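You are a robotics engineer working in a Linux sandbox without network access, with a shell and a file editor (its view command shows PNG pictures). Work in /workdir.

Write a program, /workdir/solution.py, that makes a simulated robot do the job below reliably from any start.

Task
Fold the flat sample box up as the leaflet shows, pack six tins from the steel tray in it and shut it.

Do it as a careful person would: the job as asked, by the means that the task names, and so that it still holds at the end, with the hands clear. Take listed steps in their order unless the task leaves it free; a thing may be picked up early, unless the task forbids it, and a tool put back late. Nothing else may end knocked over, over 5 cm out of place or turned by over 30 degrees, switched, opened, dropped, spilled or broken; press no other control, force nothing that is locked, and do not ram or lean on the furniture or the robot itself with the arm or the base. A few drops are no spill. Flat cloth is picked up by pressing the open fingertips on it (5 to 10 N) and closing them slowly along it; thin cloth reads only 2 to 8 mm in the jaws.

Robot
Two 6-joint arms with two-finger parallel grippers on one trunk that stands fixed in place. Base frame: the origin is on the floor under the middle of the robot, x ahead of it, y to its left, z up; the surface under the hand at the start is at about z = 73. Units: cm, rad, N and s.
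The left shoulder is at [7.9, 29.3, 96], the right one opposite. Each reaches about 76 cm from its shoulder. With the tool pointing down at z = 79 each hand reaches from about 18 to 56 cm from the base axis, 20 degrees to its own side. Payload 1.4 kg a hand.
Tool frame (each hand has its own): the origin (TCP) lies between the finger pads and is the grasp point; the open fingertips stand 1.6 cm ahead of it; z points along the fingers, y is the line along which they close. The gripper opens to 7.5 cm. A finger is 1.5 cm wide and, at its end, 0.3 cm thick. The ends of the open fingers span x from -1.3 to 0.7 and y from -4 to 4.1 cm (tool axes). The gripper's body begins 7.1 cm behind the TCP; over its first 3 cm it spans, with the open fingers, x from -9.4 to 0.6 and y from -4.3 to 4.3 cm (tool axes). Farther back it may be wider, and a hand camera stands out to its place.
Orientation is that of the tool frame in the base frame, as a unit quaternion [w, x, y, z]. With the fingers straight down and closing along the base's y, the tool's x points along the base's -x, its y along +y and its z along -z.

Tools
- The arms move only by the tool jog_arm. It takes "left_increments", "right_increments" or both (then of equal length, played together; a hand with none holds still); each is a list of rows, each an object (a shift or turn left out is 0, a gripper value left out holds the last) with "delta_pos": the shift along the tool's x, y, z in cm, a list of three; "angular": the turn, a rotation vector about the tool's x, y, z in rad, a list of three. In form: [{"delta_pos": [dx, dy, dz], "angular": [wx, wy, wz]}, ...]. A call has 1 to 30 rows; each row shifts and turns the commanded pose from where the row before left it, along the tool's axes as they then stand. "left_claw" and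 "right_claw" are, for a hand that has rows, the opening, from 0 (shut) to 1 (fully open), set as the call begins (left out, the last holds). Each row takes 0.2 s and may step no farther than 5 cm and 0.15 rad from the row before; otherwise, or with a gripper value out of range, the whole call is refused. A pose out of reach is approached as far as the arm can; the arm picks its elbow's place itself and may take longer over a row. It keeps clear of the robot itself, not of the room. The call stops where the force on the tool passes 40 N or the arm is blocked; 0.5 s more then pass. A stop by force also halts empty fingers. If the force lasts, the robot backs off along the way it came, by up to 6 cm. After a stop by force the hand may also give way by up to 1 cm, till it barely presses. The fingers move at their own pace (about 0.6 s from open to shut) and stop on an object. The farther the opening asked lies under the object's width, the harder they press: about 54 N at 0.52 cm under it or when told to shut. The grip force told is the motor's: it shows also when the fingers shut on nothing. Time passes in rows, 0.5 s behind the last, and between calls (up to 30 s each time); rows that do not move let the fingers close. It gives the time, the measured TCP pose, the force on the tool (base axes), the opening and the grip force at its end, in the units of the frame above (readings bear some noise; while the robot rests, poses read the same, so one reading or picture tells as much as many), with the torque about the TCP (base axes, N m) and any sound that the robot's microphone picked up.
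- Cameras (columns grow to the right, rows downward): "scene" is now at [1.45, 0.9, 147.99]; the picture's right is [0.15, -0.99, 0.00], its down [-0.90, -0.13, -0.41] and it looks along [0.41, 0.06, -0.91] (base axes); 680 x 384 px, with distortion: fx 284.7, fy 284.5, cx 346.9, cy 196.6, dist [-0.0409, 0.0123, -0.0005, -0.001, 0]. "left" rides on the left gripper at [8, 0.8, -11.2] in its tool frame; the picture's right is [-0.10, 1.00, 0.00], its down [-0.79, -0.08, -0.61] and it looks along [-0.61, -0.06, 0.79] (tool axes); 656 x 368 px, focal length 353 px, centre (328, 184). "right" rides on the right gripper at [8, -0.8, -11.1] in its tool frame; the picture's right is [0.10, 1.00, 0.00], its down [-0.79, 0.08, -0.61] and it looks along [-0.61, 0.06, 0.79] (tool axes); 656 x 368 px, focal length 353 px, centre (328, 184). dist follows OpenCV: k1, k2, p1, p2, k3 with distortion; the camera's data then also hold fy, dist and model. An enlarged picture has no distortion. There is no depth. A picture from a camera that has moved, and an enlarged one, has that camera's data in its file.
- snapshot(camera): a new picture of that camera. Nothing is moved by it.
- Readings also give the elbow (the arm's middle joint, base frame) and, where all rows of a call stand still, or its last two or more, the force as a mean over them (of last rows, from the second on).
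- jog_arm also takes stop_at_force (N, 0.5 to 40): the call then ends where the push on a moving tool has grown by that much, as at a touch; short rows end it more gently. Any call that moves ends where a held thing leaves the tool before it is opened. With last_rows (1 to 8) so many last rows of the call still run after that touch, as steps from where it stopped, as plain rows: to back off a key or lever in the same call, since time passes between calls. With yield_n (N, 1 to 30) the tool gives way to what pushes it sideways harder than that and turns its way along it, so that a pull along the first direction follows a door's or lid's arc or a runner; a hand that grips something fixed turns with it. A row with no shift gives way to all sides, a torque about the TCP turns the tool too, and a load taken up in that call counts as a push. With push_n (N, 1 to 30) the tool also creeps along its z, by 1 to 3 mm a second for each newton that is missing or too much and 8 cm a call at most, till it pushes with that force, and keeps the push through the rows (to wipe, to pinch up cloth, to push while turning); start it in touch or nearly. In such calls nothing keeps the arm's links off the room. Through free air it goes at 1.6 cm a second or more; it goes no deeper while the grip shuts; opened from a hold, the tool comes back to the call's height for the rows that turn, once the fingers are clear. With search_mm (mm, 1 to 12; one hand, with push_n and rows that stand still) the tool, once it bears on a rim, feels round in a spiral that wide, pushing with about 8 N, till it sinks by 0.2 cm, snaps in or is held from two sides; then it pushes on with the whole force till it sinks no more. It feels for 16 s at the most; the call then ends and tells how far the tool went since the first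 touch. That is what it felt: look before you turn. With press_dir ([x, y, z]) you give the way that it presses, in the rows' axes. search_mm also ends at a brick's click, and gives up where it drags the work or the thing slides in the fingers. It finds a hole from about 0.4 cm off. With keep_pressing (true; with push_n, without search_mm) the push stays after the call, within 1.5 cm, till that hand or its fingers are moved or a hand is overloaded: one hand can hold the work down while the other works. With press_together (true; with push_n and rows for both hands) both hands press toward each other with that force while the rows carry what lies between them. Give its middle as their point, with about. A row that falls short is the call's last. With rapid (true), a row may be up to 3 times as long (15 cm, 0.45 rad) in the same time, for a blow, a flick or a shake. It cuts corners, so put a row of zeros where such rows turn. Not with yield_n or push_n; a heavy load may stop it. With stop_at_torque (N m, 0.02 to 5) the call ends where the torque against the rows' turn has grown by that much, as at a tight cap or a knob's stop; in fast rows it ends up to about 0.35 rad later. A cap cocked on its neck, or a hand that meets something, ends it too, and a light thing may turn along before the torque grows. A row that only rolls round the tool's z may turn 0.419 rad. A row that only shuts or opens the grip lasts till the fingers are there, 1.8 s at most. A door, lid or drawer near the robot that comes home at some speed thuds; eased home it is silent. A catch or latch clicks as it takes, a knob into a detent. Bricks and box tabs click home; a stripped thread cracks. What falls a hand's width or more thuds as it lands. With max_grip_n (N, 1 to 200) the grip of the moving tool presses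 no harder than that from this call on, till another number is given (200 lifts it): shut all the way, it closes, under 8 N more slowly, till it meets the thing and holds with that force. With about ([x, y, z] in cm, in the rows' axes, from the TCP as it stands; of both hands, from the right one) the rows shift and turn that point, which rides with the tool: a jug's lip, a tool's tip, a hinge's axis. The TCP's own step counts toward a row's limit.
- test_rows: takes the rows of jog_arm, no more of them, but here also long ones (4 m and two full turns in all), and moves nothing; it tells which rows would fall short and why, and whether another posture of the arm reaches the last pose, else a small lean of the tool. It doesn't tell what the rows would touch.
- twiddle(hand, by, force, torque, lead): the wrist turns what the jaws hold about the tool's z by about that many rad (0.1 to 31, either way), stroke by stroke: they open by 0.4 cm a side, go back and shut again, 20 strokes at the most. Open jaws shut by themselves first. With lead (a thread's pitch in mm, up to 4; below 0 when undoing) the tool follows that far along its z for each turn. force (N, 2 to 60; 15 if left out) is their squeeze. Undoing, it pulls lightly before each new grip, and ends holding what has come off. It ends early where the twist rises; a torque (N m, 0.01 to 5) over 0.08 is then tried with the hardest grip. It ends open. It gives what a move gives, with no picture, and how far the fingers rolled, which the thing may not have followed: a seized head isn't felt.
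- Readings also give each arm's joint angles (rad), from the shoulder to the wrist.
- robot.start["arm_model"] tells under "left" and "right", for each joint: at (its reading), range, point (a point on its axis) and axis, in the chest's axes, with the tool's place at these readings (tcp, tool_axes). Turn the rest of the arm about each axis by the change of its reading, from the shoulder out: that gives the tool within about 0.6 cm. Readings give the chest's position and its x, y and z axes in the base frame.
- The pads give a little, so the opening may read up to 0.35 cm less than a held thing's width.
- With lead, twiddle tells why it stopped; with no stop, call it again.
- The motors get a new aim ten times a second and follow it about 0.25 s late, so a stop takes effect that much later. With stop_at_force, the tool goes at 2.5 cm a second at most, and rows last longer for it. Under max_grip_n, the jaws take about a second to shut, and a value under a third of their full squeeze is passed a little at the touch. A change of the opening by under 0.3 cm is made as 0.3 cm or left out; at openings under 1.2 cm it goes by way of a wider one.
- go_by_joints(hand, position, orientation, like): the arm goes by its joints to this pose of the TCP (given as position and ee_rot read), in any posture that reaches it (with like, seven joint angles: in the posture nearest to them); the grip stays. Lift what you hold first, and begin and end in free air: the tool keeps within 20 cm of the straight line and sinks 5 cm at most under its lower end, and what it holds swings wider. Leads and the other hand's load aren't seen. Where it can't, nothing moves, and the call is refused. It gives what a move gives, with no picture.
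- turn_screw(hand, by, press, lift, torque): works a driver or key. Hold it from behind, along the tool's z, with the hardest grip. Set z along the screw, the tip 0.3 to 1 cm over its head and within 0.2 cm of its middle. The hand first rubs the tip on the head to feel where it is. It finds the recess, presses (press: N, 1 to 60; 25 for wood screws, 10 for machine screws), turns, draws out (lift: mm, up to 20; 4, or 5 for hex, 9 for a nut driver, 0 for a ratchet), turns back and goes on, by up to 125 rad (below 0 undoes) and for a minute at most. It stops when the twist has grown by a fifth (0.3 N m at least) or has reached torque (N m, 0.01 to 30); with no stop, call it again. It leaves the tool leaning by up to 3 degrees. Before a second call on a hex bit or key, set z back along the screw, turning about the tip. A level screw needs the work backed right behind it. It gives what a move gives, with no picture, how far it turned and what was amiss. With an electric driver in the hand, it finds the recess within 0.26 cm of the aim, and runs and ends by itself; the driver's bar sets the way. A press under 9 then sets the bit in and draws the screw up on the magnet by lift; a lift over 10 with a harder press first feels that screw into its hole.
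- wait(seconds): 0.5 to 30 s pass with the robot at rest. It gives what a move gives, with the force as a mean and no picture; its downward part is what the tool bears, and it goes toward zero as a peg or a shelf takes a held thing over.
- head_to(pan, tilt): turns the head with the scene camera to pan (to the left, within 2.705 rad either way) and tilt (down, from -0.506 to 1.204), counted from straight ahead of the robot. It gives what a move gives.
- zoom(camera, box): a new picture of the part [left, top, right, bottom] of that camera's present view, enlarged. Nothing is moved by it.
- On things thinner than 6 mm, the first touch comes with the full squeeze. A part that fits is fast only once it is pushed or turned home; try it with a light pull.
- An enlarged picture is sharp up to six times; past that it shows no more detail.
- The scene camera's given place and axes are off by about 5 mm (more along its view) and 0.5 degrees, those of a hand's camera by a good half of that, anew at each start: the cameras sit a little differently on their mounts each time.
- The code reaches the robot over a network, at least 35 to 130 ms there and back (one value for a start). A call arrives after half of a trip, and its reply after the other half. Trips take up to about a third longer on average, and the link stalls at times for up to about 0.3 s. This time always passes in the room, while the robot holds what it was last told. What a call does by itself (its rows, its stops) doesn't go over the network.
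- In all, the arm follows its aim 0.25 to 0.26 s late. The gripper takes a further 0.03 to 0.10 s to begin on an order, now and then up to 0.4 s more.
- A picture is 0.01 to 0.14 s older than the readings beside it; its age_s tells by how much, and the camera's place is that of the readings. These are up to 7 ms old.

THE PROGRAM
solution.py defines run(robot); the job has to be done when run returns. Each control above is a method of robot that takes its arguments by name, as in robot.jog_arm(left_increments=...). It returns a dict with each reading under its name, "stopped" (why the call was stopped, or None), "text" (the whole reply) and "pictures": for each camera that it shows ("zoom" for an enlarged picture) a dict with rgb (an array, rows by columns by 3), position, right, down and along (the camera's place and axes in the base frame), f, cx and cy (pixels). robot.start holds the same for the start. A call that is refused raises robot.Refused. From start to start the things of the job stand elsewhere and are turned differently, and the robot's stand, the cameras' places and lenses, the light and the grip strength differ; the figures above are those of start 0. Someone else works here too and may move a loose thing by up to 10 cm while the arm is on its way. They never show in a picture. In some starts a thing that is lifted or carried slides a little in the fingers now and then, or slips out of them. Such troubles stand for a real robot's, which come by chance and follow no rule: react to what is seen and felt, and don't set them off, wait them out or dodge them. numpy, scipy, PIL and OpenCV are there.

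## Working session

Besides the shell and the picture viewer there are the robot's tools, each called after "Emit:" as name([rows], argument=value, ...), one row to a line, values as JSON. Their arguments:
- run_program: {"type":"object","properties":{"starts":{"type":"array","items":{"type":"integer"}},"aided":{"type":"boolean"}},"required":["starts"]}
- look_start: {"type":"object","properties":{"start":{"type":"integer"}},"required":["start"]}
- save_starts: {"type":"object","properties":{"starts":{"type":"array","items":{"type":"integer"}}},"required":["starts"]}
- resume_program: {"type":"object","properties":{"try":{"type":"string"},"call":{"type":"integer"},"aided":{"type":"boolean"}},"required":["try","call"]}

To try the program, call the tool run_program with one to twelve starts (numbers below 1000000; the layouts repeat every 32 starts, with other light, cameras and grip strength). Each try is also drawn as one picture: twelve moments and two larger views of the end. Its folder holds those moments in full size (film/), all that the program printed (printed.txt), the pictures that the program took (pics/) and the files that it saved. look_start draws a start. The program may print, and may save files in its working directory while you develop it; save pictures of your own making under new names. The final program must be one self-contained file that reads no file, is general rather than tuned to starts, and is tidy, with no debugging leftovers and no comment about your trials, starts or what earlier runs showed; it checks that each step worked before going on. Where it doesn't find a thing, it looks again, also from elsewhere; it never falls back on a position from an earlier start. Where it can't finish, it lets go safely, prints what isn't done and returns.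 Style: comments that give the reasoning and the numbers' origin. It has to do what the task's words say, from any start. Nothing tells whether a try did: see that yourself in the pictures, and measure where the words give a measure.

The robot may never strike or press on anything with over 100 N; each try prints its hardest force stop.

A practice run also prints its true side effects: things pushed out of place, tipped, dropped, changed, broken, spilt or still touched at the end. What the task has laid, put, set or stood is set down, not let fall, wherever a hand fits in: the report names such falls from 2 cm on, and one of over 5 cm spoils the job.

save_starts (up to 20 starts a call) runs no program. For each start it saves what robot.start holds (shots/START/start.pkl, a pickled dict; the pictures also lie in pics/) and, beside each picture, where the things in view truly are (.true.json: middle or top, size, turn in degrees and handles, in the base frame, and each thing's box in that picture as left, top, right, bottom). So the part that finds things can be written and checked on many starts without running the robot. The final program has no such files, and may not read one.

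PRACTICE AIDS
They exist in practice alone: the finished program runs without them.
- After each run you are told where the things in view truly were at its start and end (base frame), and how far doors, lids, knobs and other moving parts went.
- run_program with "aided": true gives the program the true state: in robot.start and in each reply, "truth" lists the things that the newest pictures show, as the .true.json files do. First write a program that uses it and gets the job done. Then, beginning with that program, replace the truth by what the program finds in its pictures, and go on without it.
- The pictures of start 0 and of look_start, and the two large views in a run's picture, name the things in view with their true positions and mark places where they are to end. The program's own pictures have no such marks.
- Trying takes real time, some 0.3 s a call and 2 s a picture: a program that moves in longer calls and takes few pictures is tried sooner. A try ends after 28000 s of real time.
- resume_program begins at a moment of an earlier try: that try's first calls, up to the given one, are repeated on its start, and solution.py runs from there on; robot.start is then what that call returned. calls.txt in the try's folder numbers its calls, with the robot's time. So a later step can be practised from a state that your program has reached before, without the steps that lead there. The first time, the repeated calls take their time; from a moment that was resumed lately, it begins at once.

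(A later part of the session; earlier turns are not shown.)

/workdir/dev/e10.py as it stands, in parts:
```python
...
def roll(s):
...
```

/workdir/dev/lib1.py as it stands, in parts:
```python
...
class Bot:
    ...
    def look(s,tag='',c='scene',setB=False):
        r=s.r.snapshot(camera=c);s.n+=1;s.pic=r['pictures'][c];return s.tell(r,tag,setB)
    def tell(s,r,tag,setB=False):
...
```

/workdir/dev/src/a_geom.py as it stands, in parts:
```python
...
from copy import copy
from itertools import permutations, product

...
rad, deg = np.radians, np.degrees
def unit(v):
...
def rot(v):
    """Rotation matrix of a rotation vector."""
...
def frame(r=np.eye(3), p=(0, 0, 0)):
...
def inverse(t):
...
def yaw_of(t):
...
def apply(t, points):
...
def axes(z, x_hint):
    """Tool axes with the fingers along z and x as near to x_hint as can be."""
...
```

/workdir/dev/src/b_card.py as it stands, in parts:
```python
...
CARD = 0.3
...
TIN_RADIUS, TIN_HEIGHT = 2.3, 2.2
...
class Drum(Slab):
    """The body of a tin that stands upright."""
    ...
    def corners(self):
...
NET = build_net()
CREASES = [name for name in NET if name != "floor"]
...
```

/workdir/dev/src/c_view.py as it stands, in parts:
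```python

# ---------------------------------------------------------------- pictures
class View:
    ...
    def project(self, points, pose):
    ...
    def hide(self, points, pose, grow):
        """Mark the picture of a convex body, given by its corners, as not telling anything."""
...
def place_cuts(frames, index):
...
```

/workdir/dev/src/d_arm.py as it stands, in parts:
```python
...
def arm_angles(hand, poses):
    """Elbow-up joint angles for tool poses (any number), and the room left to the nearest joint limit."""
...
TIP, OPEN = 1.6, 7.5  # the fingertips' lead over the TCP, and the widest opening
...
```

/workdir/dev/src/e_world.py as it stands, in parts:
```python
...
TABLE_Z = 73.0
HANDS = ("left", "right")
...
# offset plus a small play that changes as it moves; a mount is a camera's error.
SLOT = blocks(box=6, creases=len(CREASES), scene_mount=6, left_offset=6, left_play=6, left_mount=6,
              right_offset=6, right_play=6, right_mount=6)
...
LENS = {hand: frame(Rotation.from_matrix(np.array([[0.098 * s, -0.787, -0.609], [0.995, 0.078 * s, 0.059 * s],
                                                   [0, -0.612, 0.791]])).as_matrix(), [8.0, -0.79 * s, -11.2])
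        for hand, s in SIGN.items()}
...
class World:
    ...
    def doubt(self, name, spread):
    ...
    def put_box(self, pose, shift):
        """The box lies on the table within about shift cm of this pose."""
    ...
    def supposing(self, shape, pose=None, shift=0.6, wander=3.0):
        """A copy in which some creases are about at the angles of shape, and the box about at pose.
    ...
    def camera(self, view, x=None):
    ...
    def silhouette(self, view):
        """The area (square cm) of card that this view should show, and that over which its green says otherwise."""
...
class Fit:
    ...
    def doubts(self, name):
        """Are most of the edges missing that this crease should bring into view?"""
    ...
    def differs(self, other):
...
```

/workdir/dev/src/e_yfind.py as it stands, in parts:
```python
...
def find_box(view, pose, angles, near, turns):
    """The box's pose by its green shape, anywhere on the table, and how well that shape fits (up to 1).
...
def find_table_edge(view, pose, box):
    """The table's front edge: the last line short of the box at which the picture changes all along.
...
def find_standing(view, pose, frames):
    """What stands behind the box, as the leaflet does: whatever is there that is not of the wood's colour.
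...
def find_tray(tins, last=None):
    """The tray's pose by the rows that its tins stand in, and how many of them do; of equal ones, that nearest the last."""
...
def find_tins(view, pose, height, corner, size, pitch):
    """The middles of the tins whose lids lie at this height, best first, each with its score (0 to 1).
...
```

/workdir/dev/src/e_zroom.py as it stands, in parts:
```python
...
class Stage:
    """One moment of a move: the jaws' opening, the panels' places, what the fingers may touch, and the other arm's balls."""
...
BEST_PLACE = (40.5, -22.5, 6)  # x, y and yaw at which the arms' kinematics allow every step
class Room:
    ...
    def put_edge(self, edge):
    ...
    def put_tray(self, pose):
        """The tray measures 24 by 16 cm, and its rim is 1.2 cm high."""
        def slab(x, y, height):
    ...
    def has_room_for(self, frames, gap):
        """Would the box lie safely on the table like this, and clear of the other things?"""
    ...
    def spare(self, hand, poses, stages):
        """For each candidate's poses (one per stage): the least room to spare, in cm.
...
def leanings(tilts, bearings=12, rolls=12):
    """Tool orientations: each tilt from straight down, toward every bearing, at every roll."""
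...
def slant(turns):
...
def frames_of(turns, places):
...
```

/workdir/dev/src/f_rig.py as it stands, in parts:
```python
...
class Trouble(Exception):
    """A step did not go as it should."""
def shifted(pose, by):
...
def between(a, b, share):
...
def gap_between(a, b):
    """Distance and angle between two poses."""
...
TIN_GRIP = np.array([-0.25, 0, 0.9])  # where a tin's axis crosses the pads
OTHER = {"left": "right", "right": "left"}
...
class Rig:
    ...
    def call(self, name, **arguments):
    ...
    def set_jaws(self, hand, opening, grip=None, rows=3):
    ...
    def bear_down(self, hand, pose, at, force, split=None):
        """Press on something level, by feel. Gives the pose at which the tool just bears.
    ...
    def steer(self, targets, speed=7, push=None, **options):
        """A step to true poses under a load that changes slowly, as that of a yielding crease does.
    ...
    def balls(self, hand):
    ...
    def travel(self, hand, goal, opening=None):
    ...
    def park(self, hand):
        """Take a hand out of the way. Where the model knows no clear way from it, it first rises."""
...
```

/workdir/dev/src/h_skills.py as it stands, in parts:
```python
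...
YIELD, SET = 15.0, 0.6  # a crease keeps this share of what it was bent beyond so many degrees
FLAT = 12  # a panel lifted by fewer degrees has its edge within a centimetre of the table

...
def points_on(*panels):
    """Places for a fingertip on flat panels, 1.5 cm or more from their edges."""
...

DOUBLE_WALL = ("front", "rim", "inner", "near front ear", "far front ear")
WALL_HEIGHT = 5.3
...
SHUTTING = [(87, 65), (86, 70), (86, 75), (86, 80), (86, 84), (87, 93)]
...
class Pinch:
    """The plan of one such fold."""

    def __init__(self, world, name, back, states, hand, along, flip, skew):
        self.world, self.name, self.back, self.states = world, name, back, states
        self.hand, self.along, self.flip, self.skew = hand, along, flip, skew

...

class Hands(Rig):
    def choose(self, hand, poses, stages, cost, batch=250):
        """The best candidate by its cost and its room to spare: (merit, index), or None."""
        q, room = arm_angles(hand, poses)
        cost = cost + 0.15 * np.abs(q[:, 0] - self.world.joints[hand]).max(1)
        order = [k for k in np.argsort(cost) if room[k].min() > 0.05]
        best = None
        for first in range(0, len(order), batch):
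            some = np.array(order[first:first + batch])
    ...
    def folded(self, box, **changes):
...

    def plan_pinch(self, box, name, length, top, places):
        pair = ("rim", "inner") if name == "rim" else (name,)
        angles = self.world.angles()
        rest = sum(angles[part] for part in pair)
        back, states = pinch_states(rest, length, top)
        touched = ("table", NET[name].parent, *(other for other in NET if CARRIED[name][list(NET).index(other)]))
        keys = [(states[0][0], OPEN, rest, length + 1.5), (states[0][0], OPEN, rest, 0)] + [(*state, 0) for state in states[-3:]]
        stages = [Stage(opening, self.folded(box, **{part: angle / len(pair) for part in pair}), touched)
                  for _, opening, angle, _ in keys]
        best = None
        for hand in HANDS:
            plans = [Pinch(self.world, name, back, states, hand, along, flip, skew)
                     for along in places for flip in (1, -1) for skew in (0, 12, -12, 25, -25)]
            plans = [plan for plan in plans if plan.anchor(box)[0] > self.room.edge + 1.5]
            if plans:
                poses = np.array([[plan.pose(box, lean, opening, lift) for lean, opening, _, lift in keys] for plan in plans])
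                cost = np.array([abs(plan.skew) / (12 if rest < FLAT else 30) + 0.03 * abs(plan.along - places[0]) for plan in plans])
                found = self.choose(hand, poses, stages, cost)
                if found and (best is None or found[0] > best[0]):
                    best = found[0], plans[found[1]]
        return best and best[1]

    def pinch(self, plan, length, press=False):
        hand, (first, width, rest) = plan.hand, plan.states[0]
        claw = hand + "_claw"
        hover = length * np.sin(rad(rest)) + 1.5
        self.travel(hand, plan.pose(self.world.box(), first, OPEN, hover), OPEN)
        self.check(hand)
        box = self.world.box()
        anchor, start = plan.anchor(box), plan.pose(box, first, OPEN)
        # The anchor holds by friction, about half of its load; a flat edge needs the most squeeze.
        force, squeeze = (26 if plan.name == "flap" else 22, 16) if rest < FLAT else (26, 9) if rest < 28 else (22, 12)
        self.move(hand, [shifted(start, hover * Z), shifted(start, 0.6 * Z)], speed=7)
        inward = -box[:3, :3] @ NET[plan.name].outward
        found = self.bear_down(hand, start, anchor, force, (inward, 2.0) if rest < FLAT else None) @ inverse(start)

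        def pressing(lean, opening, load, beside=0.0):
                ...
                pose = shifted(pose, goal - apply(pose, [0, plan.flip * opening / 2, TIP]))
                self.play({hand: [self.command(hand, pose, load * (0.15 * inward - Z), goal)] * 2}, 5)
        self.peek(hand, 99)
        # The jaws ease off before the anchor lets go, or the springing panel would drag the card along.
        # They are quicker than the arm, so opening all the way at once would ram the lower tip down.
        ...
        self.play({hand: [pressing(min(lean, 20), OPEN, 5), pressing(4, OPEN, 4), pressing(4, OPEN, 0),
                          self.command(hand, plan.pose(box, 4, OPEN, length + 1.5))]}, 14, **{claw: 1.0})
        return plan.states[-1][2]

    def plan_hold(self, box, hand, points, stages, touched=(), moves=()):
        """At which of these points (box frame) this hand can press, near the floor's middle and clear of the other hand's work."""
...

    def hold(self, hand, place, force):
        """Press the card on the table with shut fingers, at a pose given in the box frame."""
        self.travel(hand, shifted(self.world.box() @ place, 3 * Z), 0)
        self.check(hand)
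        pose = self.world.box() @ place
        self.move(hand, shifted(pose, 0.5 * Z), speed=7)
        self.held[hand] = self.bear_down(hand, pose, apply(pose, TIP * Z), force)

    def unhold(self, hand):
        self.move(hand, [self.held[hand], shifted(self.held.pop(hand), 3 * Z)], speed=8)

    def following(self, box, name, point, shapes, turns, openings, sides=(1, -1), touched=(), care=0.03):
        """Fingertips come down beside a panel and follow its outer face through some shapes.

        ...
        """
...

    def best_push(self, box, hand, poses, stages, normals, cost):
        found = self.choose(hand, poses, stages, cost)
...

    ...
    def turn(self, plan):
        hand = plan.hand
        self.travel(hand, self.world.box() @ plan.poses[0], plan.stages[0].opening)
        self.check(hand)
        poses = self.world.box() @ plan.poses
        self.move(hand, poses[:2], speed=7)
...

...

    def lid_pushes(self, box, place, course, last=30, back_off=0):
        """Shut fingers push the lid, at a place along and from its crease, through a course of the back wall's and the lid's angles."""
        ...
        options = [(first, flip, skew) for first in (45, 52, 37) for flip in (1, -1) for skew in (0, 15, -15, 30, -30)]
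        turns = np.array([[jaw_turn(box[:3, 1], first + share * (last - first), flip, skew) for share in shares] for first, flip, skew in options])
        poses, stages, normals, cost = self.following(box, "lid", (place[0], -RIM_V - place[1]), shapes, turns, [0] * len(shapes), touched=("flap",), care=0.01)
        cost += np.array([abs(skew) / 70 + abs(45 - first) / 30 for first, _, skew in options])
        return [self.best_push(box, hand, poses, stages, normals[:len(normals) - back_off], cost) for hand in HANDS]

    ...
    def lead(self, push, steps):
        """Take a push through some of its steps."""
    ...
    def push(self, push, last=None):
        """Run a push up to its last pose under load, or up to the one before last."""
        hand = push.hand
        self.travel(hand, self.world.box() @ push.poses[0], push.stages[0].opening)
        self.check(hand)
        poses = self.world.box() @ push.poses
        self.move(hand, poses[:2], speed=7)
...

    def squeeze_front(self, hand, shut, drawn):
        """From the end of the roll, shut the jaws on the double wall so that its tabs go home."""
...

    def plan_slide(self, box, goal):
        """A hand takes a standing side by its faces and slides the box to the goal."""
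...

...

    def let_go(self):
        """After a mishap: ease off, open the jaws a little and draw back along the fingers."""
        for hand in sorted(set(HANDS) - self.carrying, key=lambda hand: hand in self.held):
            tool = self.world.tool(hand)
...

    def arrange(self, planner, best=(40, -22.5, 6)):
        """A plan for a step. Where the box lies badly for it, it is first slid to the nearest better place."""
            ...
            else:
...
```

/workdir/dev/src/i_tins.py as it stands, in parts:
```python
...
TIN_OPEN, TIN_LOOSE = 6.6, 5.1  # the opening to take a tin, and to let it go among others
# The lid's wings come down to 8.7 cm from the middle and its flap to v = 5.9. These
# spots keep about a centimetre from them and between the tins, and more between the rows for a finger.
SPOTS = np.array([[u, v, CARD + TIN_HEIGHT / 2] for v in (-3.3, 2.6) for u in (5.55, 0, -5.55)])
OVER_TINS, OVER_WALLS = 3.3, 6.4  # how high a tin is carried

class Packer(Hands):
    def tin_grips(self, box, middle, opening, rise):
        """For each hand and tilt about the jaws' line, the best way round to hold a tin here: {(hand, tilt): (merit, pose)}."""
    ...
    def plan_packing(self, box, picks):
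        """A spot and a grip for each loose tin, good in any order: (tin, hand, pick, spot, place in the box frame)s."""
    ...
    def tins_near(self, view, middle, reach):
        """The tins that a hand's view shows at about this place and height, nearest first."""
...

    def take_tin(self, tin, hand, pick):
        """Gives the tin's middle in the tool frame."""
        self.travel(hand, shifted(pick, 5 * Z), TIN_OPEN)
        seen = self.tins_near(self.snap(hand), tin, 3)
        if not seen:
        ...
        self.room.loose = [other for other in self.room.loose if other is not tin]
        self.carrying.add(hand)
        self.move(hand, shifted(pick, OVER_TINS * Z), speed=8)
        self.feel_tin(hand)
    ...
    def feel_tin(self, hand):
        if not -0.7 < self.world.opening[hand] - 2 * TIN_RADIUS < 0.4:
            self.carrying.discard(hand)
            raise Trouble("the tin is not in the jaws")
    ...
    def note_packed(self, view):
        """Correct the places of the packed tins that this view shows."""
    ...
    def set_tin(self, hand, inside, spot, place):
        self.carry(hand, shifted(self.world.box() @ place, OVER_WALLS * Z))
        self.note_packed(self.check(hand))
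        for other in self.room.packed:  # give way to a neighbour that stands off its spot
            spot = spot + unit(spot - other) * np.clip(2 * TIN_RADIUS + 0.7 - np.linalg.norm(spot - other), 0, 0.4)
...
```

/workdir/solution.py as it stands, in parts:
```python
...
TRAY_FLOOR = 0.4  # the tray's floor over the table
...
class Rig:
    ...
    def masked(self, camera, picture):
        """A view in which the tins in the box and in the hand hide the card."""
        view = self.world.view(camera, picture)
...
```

```bash
cd /workdir; cat > dev/src/g_eyes.py <<'E'


HEAD_POSES = [(-0.2, 1.1), (0.25, 1.0), (-0.55, 0.95)]  # pan and tilt; the first shows box and tray alike
TIN_COUNT = 6
# The lid's wings come down to 8.7 cm from the middle and its flap to v = 5.9. These spots
# keep about a centimetre from them and between the tins, and more between the rows for a finger.
SPOTS = np.array([[u, v, CARD + TIN_HEIGHT / 2] for v in (-3.3, 2.6) for u in (5.55, 0, -5.55)])
CLEARLY = 6  # the lead in score by which one reading of a picture must beat another


class Eyes(Rig):
    """Looks that tell where things are and what a step has done to the card."""

    def __init__(self, robot):
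        super().__init__(robot)
        self.shapes = [{}]  # what the creases may have become since the last look, the likeliest first
        self.calibrated = set()
        self.head = None
        self.world.put_box(frame(rot(Z * rad(BEST_PLACE[2])), [*BEST_PLACE[:2], TABLE_Z]), 20)  # that is: anywhere

    def snap(self, camera):
        return self.masked(camera, self.call("snapshot", camera=camera)["pictures"][camera])

    def zoom(self, wide, points):
        """An enlarged part of the head's view that shows these points."""
        pixels = wide.project(points, self.world.camera(wide))
        low, high = np.clip([pixels.min(0) - 12, pixels.max(0) + 12], 0, wide.size)
        return self.masked("scene", self.call("zoom", camera="scene", box=[*map(int, low), *map(int, high)])["pictures"]["zoom"])

    def masked(self, camera, picture):
        """A view in which the tins in the box and in the hand hide the card."""
        view = self.world.view(camera, picture)
        view.bare = view.hidden.copy()
        tins = [apply(self.world.box(), middle) for middle in self.room.packed]
        for middle in tins + [apply(self.world.tool(hand), TIN_GRIP) for hand in self.carrying]:
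            view.hide(Drum(middle).corners(), self.world.camera(view), grow=4)
        return view

    def expect(self, shape, *others):
        """The creases are about to be bent. They may end in this shape, short of it, beyond it or in one of the others."""
        now = self.world.angles()
        count = 1 + int(max(abs(angle - now[name]) for name, angle in shape.items()) / 15)
        self.shapes = [{name: now[name] + share * (angle - now[name]) for name, angle in shape.items()}
                       for share in (*np.linspace(1, 0, count + 1), 1 + 1 / count)] + list(others)

    def weigh(self, view, worlds):
        """The world that explains a view best, and whether it does so clearly. In a tie the first wins."""
        fits = [world.fit(view) for world in worlds]
        fits[0].score += CLEARLY / 2
        best = max(fits, key=lambda fit: fit.score)
        return best, not any(fit.differs(best) and fit.score > best.score - CLEARLY for fit in fits)

    def check(self, hand):
        """Just before a touch: place the box anew by this hand's camera, so that the arm's errors cancel."""
        view, box = self.snap(hand), self.world.box()
        for shift in (0.6, 2.0):
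            fit = self.world.supposing({}, box, shift, wander=1.5).fit(view)
            if fit.good:
                self.world = fit.world
                moved, turned = gap_between(box, self.world.box())
                if moved > 2.5 or turned > rad(7):
                    raise Trouble("the box has moved")
                return view
        # Some views show few edges; then it must do that the green is where it should be.
        card, wrong = self.world.silhouette(view)
        if wrong > 0.15 * card + 5:
            raise Trouble("the box is not as it was")
        return view

    def look(self, hand):
        """See what a step has done: by this hand's camera if that leaves no doubt, else by the head's."""
        fit, clear = self.weigh(self.snap(hand), [self.world.supposing(shape, self.world.box(), 1.0) for shape in self.shapes])
        if fit.good and clear:
            self.world, self.shapes = fit.world, [{}]
        else:
            self.survey()

    def survey(self):
        """With both hands out of the way, find the box and all else anew by the head's camera."""
        for hand in HANDS if self.room.table else ():
            self.park(hand)
        found = False
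        for pan, tilt in HEAD_POSES:
            if self.head != (pan, tilt):
                self.call("head_to", pan=pan, tilt=tilt)
                self.head = pan, tilt
                self.world.doubt("scene_mount", [0.1] * 6)
            wide = self.snap("scene")
            close = self.place_box(wide)
            if close:
                found = True
                self.room.standing = find_standing(wide, self.world.camera(wide), self.world.frames()) or self.room.standing
                if not self.room.table:
                    self.room.put_edge(find_table_edge(wide, self.world.camera(wide), self.world.box()))
                if self.count_tins(wide, close) >= TIN_COUNT:
                    return
        if not found:
            raise Trouble("the box is not to be seen")

    def place_box(self, wide):
        """Find the box by its outline, then its pose and shape by its edges in an enlarged view. Gives that view, or None."""
        before = self.world
        placed = [find_box(wide, before.camera(wide), {**before.angles(), **shape}, before.box(), np.arange(-64, 65, 4))
                  for shape in self.shapes]
        worlds = [before.supposing(shape, pose, 0.8) for shape, (pose, _) in zip(self.shapes, placed)]
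        self.world = worlds[int(np.argmax([score for _, score in placed]))]
        close = self.zoom(wide, np.vstack([place_cuts(world.frames(), slice(None))[0] for world in worlds[:1] + [self.world]]))
        fit = self.weigh(close, worlds)[0]
        for name in CREASES:  # a crease whose panels aren't where they should be may stand at any angle
            if fit.doubts(name):
                others = [fit.world.supposing({name: angle}, fit.world.box()).fit(close) for angle in range(-10, 141, 15)]
                best = max(others, key=lambda other: other.score)
                fit = best if best.score > fit.score + CLEARLY else fit
        self.world = fit.world if fit.good else before
        if not fit.good:
            return None
        self.shapes = [{}]
        return close

    def count_tins(self, wide, close):
        """Note which tins are packed, which are loose, and where the tray stands. Gives their number."""
        box, room, tins = self.world.box(), self.room, []
        if self.world.angles()["back"] > 20:  # the raised lid hides them, and they are all in by then
            return TIN_COUNT

        def outside(at):
            return NET["floor"].outside(apply(inverse(box), at))

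        def search(view, height, points, margin, pitch, least):
            corner = np.min(points, 0)[:2] - margin
            found = find_tins(view, self.world.camera(view), TABLE_Z + height + TIN_HEIGHT, corner, np.max(points, 0)[:2] + margin - corner, pitch)
            return [at for at, score in found if score > least]

        rough = search(wide, TRAY_FLOOR, [[room.edge, -60], [75, 50]], 0, 0.2, 0.5)
        rough = [at for at in rough if outside(at) > 0 and all(slab.outside(at) > 0 for slab in room.standing)]
        while rough:
            near = np.linalg.norm(np.subtract(rough, rough[0]), axis=1) < 20
            group, rough = np.array(rough)[near], list(np.array(rough)[~near])
            view = self.zoom(wide, np.vstack([group + 8 * way for way in (X, -X, Y, -Y)]))
            tins += [at for at in search(view, TRAY_FLOOR, group, 11, 0.12, 0.55)
                     if outside(at) > 0 and all(np.linalg.norm(at - other) > 3 for other in tins)]
        tray, count = find_tray(tins, room.tray)
        if count > max(1, len(tins) - 2):
            room.put_tray(tray)
        on_tray = [bool(room.tray_parts) and room.tray_parts[0].outside(at) < 0 for at in tins]
        tins = [at if on else at - TRAY_FLOOR * Z for at, on in zip(tins, on_tray)]
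        inside = [apply(inverse(box), at) for at in search(close, CARD, apply(box, SPOTS), 6, 0.12, 0.55) if outside(at) < -1.5]
        # A tin that was felt in the jaws till it stood in the box is there, even if shadow hides it.
        unseen = [old for old in room.packed if all(np.linalg.norm(old - at) > 3 for at in inside)]
        tidy = [np.all(np.abs(SPOTS - at) < [1.15, 1.3, 1], 1).any() for at in inside]
        room.packed = [at for at, good in zip(inside, tidy) if good] + unseen[:max(TIN_COUNT - len(inside) - len(tins), 0)]
        room.loose = tins + [apply(box, at) for at, good in zip(inside, tidy) if not good]
        return len(room.packed) + len(room.loose)

    def calibrate(self, hand):
        """Learn an arm's and its camera's errors from three views of the box, as unlike as the arm allows."""
        turns, seen = leanings((0, 18, 36), 8, 12), []
        targets = apply(self.world.box(), [[0, 0, 0], [-6, 6, 0], [-6, -6, 0]])
        poses = frames_of(turns, targets[:, None] - turns @ apply(LENS[hand], 29 * Z)).reshape(-1, 4, 4)
        q, room = arm_angles(hand, poses)
        keep = (room > 0.15) & (poses[:, 2, 3] > TABLE_Z + 11)  # till then the tips may be 2.5 cm off
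        poses, q = poses[keep], q[keep]
        clear = self.room.spare(hand, poses[:, None], [Stage(OPEN, self.world.frames(), other=self.balls(OTHER[hand]))]) > 1.5
        poses, q = poses[clear], q[clear]
        for _ in range(min(3, len(poses))):
            merit = cdist(q * [1, 1, 1, 1, 1, 0.6], np.multiply(seen, [1, 1, 1, 1, 1, 0.6])).min(1) if seen else -np.abs(q[:, 5]) / 4
            k = np.argmax(merit - 0.8 * slant(poses[:, :3, :3]))
            self.travel(hand, poses[k], OPEN)
            view, world = self.snap(hand), self.world
            # The first errors are beyond one fit's reach, so it begins from several guesses.
            guesses = np.random.default_rng(0).multivariate_normal(world.x, world.cov, 0 if seen else 12)
            fit = max((world.fit(view, guess) for guess in (world.x, *guesses)), key=lambda fit: fit.score)
            if not fit.good:
                raise Trouble(f"the {hand} hand's camera does not see the box as the head's did")
            self.world = fit.world
            seen.append(q[k])
        self.calibrated.add(hand)

    def approach(self, hand, place, opening):
        """Take a hand to a pose given in the box frame, with the other out of the way unless it holds, and look from there."""
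        if OTHER[hand] not in self.held:
            self.park(OTHER[hand])
        self.unhold(hand)
        if hand not in self.calibrated:
            self.calibrate(hand)
        self.travel(hand, self.world.box() @ place, opening)
        self.check(hand)
E
python3 - <<'E'
import re
p='dev/src/h_skills.py';s=open(p).read()
def sub(a,b):
    global s
    assert s.count(a)==1,(a,s.count(a));s=s.replace(a,b)
def cut(a,b,new):
    global s
    i=s.index(a);j=s.index(b,i) if b else len(s);s=s[:i]+new+s[j:]
s=re.sub(r'\n *self\.peek\(hand, \w+\)','',s)
sub('class Hands(Rig):','class Hands(Eyes):')
sub('''DOUBLE_WALL = (''','''SIDES = ("near", "far")
# The panels that are folded in the jaws: the length from crease to edge, the
# farthest that they are bent, and the places along the crease, the best first.
PINCHED = {"near": (4.97, 138, (0, 2.5, -2.5)), "far": (4.97, 138, (0, 2.5, -2.5)), "rim": (5.34, 98, (2.7, -2.7)),
           "near wing": (4.14, 172, (-21.3, -19.5, -23)), "far wing": (4.14, 172, (-21.3, -19.5, -23)), "flap": (4.2, 93, (0, 3, -3))}
DOUBLE_WALL = (''')
sub('''    def __init__(self, world, name, back, states, hand, along, flip, skew):
        self.world, self.name, self.back, self.states = world, name, back, states
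''','''    def __init__(self, name, back, states, hand, along, flip, skew):
        self.name, self.back, self.states = name, back, states
''')
sub('''    def plan_pinch(self, box, name, length, top, places):
        pair = ("rim", "inner") if name == "rim" else (name,)
        angles = self.world.angles()
        rest = sum(angles[part] for part in pair)
''','''    def plan_pinch(self, box, name, rest):
        """The best way to fold a panel on from the angle at which it rests."""
        length, top, places = PINCHED[name]
        pair = ("rim", "inner") if name == "rim" else (name,)
''')
sub('Pinch(self.world, name,','Pinch(name,')
sub('''    def pinch(self, plan, length, press=False):
        hand, (first, width, rest) = plan.hand, plan.states[0]
        claw = hand + "_claw"
        hover = length * np.sin(rad(rest)) + 1.5
        self.travel(hand, plan.pose(self.world.box(), first, OPEN, hover), OPEN)
        self.check(hand)
''','''    def pinch(self, plan):
        hand, (first, width, rest), length = plan.hand, plan.states[0], PINCHED[plan.name][0]
        claw, press = hand + "_claw", plan.name in SIDES and plan.states[-1][2] > 130
        hover = length * np.sin(rad(rest)) + 1.5
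        self.approach(hand, plan.pose(np.eye(4), first, OPEN, hover), OPEN)
''')
sub('''14, **{claw: 1.0})
        return plan.states[-1][2]
''','''14, **{claw: 1.0})
''')
cut('    def hold(self','    def following','''    def hold(self, hand, place, force):
        """Press the card on the table with shut fingers, at a pose given in the box frame, unless they do so already."""
        if hand in self.held and np.less(gap_between(self.held[hand], self.world.box() @ place), (1.2, 0.1)).all():
            return
        self.unhold(OTHER[hand])
        self.approach(hand, shifted(place, 3 * Z), 0)
        pose = self.world.box() @ place
        self.move(hand, shifted(pose, 0.5 * Z), speed=7)
        self.held[hand] = self.bear_down(hand, pose, apply(pose, TIP * Z), force)

''')
sub('''        self.travel(hand, self.world.box() @ plan.poses[0], plan.stages[0].opening)
        self.check(hand)
''','''        self.approach(hand, plan.poses[0], plan.stages[0].opening)
''')
sub('''        self.travel(hand, self.world.box() @ push.poses[0], push.stages[0].opening)
        self.check(hand)
''','''        self.approach(hand, push.poses[0], push.stages[0].opening)
''')
sub('place, course, last=30, back_off=0):','place, course):')
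sub('first + share * (last - first), flip, skew) for share in shares] for first, flip, skew in options])\n        poses, stages, normals, cost = self.following(box, "lid"','first + share * (30 - first), flip, skew) for share in shares] for first, flip, skew in options])\n        poses, stages, normals, cost = self.following(box, "lid"')
sub('normals[:len(normals) - back_off], cost)','normals, cost)')
cut('    def squeeze_front','    def plan_slide','''    def roll(self, push):
        """Roll the inner wall down, then shut the jaws on the double wall so that its tabs reach their slots."""
        hand = push.hand
        shut, drawn = self.push(push)[-2:]
        self.unhold(OTHER[hand])
        self.move(hand, [shut] * 6, speed=5, opening=0, grip=50)
        self.set_jaws(hand, 3)
        self.move(hand, drawn, speed=8)

    def plan_press(self, box, points, touched):
        """A hand and its pose to press on one of these points (box frame)."""
        found = {hand: self.plan_hold(box, hand, points, [Stage(0, self.folded(box))], touched) for hand in HANDS}
        return max(((plan[0], hand, plan[1]) for hand, plan in found.items() if plan), key=lambda plan: plan[0], default=(0,))[1:]

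    def press(self, hand, place, forces):
        self.hold(hand, place, forces[0])
        for force in forces[1:]:
            self.move(hand, [self.held[hand]] * 2, speed=4, push=-force * Z)
        self.unhold(hand)

    def close(self, push, tuck):
        """With the front wall held, push the lid over. The holder then lets go, and tucks the flap in as the lid comes down."""
        hand, other, first = push.hand, tuck.hand, len(push.poses) - len(SHUTTING)
        self.push(push, first)
        held, box = self.held.pop(other), self.world.box()
        self.move(other, [shifted(held, box[:3, :3] @ way) for way in ([0, 0, 0], [0, 1, 1.2], [0, 6, 2])], speed=8)
        self.lead(push, [first])
        self.world = self.world.supposing(dict(zip(("back", "lid"), SHUTTING[0])))
        self.travel(other, box @ tuck.poses[0])
        self.check(other)
        box = self.world.box()
        self.move(other, box @ tuck.poses[1], speed=6)
        self.lead(tuck, range(2, 6))
        for k in (1, 2, 3):
            self.steer({hand: box @ push.poses[first + k], other: box @ tuck.poses[5 + k]}, speed=5)
        self.steer({hand: box @ push.poses[first + 3]}, speed=5)
        self.move(other, box @ tuck.poses[-2:], speed=7)
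        self.lead(push, [first + 4, first + 5])
        down = box @ push.poses[-1]
        self.move(hand, [down, shifted(down, 3 * Z)], speed=4)
        self.move(hand, shifted(down, 12 * Z - 5 * box[:3, 1]), speed=8)

''')
cut('    def plan_slide','    def let_go','''    def plan_drag(self, box, goal):
        """Shut fingers press on the floor panel and draw the flat box along: it slides more easily on the table than under them."""
        way, shares = (goal[:3, 3] - box[:3, 3]) @ box[:3, :3], (0.33, 0.66, 1)
        stages = [Stage(0, self.folded(between(box, goal, share))) for share in (0, *shares)]
        points = points_on("floor")
        points = points[np.minimum(apply(box, points), apply(goal, points))[:, 0] > self.room.edge + 3]
        found = {hand: self.plan_hold(box, hand, points, stages, moves=np.outer(shares, way)) for hand in HANDS if len(points)}
        return max(((plan[0], hand, plan[1]) for hand, plan in found.items() if plan), key=lambda plan: plan[0], default=(0,))[1:]

    def drag(self, hand, place, goal):
        self.hold(hand, place, 12)
        way = goal[:3, 3] - self.world.box()[:3, 3]
        steps = 1 + int(np.linalg.norm(way) / 4)
        for _ in range(steps):  # the push is kept by feel; the arm gives about a centimetre to 12 N
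            self.held[hand] = shifted(self.held[hand], way / steps + np.clip((self.force(hand)[2] - 13) / 12, -0.3, 0.3) * Z)
            self.move(hand, self.held[hand], speed=6, push=4 * unit(way) - 12 * Z)

    def plan_slide(self, box, goal):
        """A hand takes a standing side by its faces and slides the box to the goal."""
        angles, frames, best = self.world.angles(), self.folded(np.eye(4)), None
        course = [between(box, goal, share) for share in np.linspace(0, 1, 7)]
        for name in [name for name in SIDES if angles[name] > STANDING]:
            out = frames[name][:3, :3] @ NET[name].outward
            options = [(along, flip, skew) for along in (0, 3, -3) for flip in (1, -1) for skew in (0, 20, -20, 35, -35)]
            grips = np.array([frame(axes(-out, flip * Y) @ rot(Y * rad(skew)),
                                    apply(frames[name], NET[name].pivot + 3.6 * NET[name].outward + along * Y))
                              for along, flip, skew in options])
            drawn = frame(p=4.5 * out) @ grips
            poses = np.stack([box @ drawn, *(at @ grips for at in course), goal @ drawn], 1)
            stages = [Stage(3.5, self.folded(at), (name,)) for at in (box, *course, goal)]
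            for hand in HANDS:
                found = self.choose(hand, poses, stages, np.array([abs(skew) / 50 + abs(along) / 20 for along, _, skew in options]))
                if found and (best is None or found[0] > best[0]):
                    best = found[0], (hand, (grips[found[1]], drawn[found[1]]))
        return best and best[1]

    def slide(self, hand, places, goal):
        grip, drawn = places
        self.unhold(OTHER[hand])
        self.approach(hand, drawn, 3.5)
        box = self.world.box()
        self.move(hand, [box @ drawn, box @ grip], speed=7)
        self.set_jaws(hand, 0, 25, rows=5)
        self.move(hand, [between(box, goal, share) @ grip for share in np.linspace(0, 1, 7)[1:]], speed=7)
        self.set_jaws(hand, 3.5)
        self.move(hand, goal @ drawn, speed=8)

    def shift_box(self, suits, settle=False):
        """Take the box to the best place that suits. With settle it is left alone if it lies about as well already."""
        box, upright = self.world.box(), max(self.world.angles()[name] for name in SIDES) > STANDING
        plan, move = (self.plan_slide, self.slide) if upright else (self.plan_drag, self.drag)
        yaws = [deg(yaw_of(box)), *(np.arange(-15, 37, 7) if upright else ())]  # a drag can't turn it
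        goals = (goal for goal in self.room.places(yaws) if self.room.has_room_for(self.folded(goal), 1.2))
        for goal in islice(goals, 150):
            if np.less(gap_between(box, goal), (3, rad(7)) if settle else (1, rad(2))).all():
                if settle and suits(box):
                    break
            elif all(self.room.has_room_for(self.folded(between(box, goal, share)), -0.2) for share in (0.2, 0.4, 0.6, 0.8)):
                way = plan(box, goal)
                if way and suits(goal):
                    move(*way, goal)
                    self.world.put_box(goal, 1.5)
                    self.survey()
                    return True
        return False

''')
cut('    def arrange',None,'''    def arrange(self, planner):
        """A plan for a step. Where the box lies badly for it, it is first moved to a better place."""
        for _ in range(3):
            plan = planner(self.world.box())
            if plan:
                return plan
            if not self.shift_box(planner):
                break
        raise Trouble("the hands can't reach the box for this")
''')
sub('set(HANDS) - self.carrying','set(HANDS) - set(self.carrying)')
sub('''FLAT = 12  #''','''STANDING = 45  # a side at a greater angle can be taken by its faces
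FLAT = 12  #''')
open(p,'w').write(s)
p='dev/src/a_geom.py';s=open(p).read();sub('import permutations','import islice, permutations');open(p,'w').write(s)

p='dev/src/i_tins.py';s=open(p).read()
cut("# The lid's wings",'OVER_TINS','')
sub('''    def tin_grips(self, box, middle, opening, rise):''','''    def tin_grips(self, box, middle, opening, rise):''')
sub('''        self.travel(hand, shifted(pick, 5 * Z), TIN_OPEN)
''','''        self.park(OTHER[hand])
        self.travel(hand, shifted(pick, 5 * Z), opening)
''')
sub('def take_tin(self, tin, hand, pick):','def take_tin(self, tin, hand, pick, opening):')
sub('''        self.carrying.add(hand)
''','''        self.carrying[hand] = pick
''')
s=s.replace('self.carrying.discard(hand)','del self.carrying[hand]')
sub('''        self.note_packed(self.check(hand))
''','''        view = self.check(hand)
        self.note_packed(view)
        # The jaws draw a tin a little as they shut, and it may slide in them on the way.
        tool = self.world.tool(hand)
        for seen in self.tins_near(view, apply(tool, inside), 1.5)[:1]:
            if np.linalg.norm(seen - apply(tool, inside)) < 2:
                inside = apply(inverse(tool), seen) * [1, 0, 1]
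''')
s+='''
    def put_back(self, hand):
        """After a mishap: set a tin down where it was taken."""
        pick = self.carrying[hand]
        here = self.here(hand)
        high = max(pick[2, 3] + OVER_WALLS - here[2, 3], 0) * Z
        self.move(hand, [shifted(here, high), shifted(pick, OVER_WALLS * Z), shifted(pick, 0.8 * Z)])
        self.steer({hand: pick}, speed=5)
        self.set_jaws(hand, TIN_LOOSE + 0.5)
        del self.carrying[hand]
        self.move(hand, shifted(pick, OVER_WALLS * Z))

    def pack(self):
        """Carry the loose tins to the free spots, and count them again."""
        if not self.room.loose:
            raise Trouble("no loose tin is to be seen")
        box, picks, openings = self.world.box(), [], {}
        for tin in self.room.loose:
            # A tin that stands badly in the box leaves the fingers less room.
            openings[id(tin)] = TIN_OPEN if NET["floor"].outside(apply(inverse(box), tin)) > 0 else TIN_LOOSE + 0.4
            picks.append(self.tin_grips(box, tin, openings[id(tin)], 5))
        in_box = min(openings.values()) < TIN_OPEN
        plan = self.plan_packing(box, picks) if in_box else self.arrange(lambda at: self.plan_packing(at, picks))
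        if not plan:
            raise Trouble("the hands can't reach a tin")
        for tin, hand, pick, spot, place in plan:
            self.set_tin(hand, self.take_tin(tin, hand, pick, openings[id(tin)]), spot, place)
        self.survey()
'''
open(p,'w').write(s)
E
```

```text
(no output)
```

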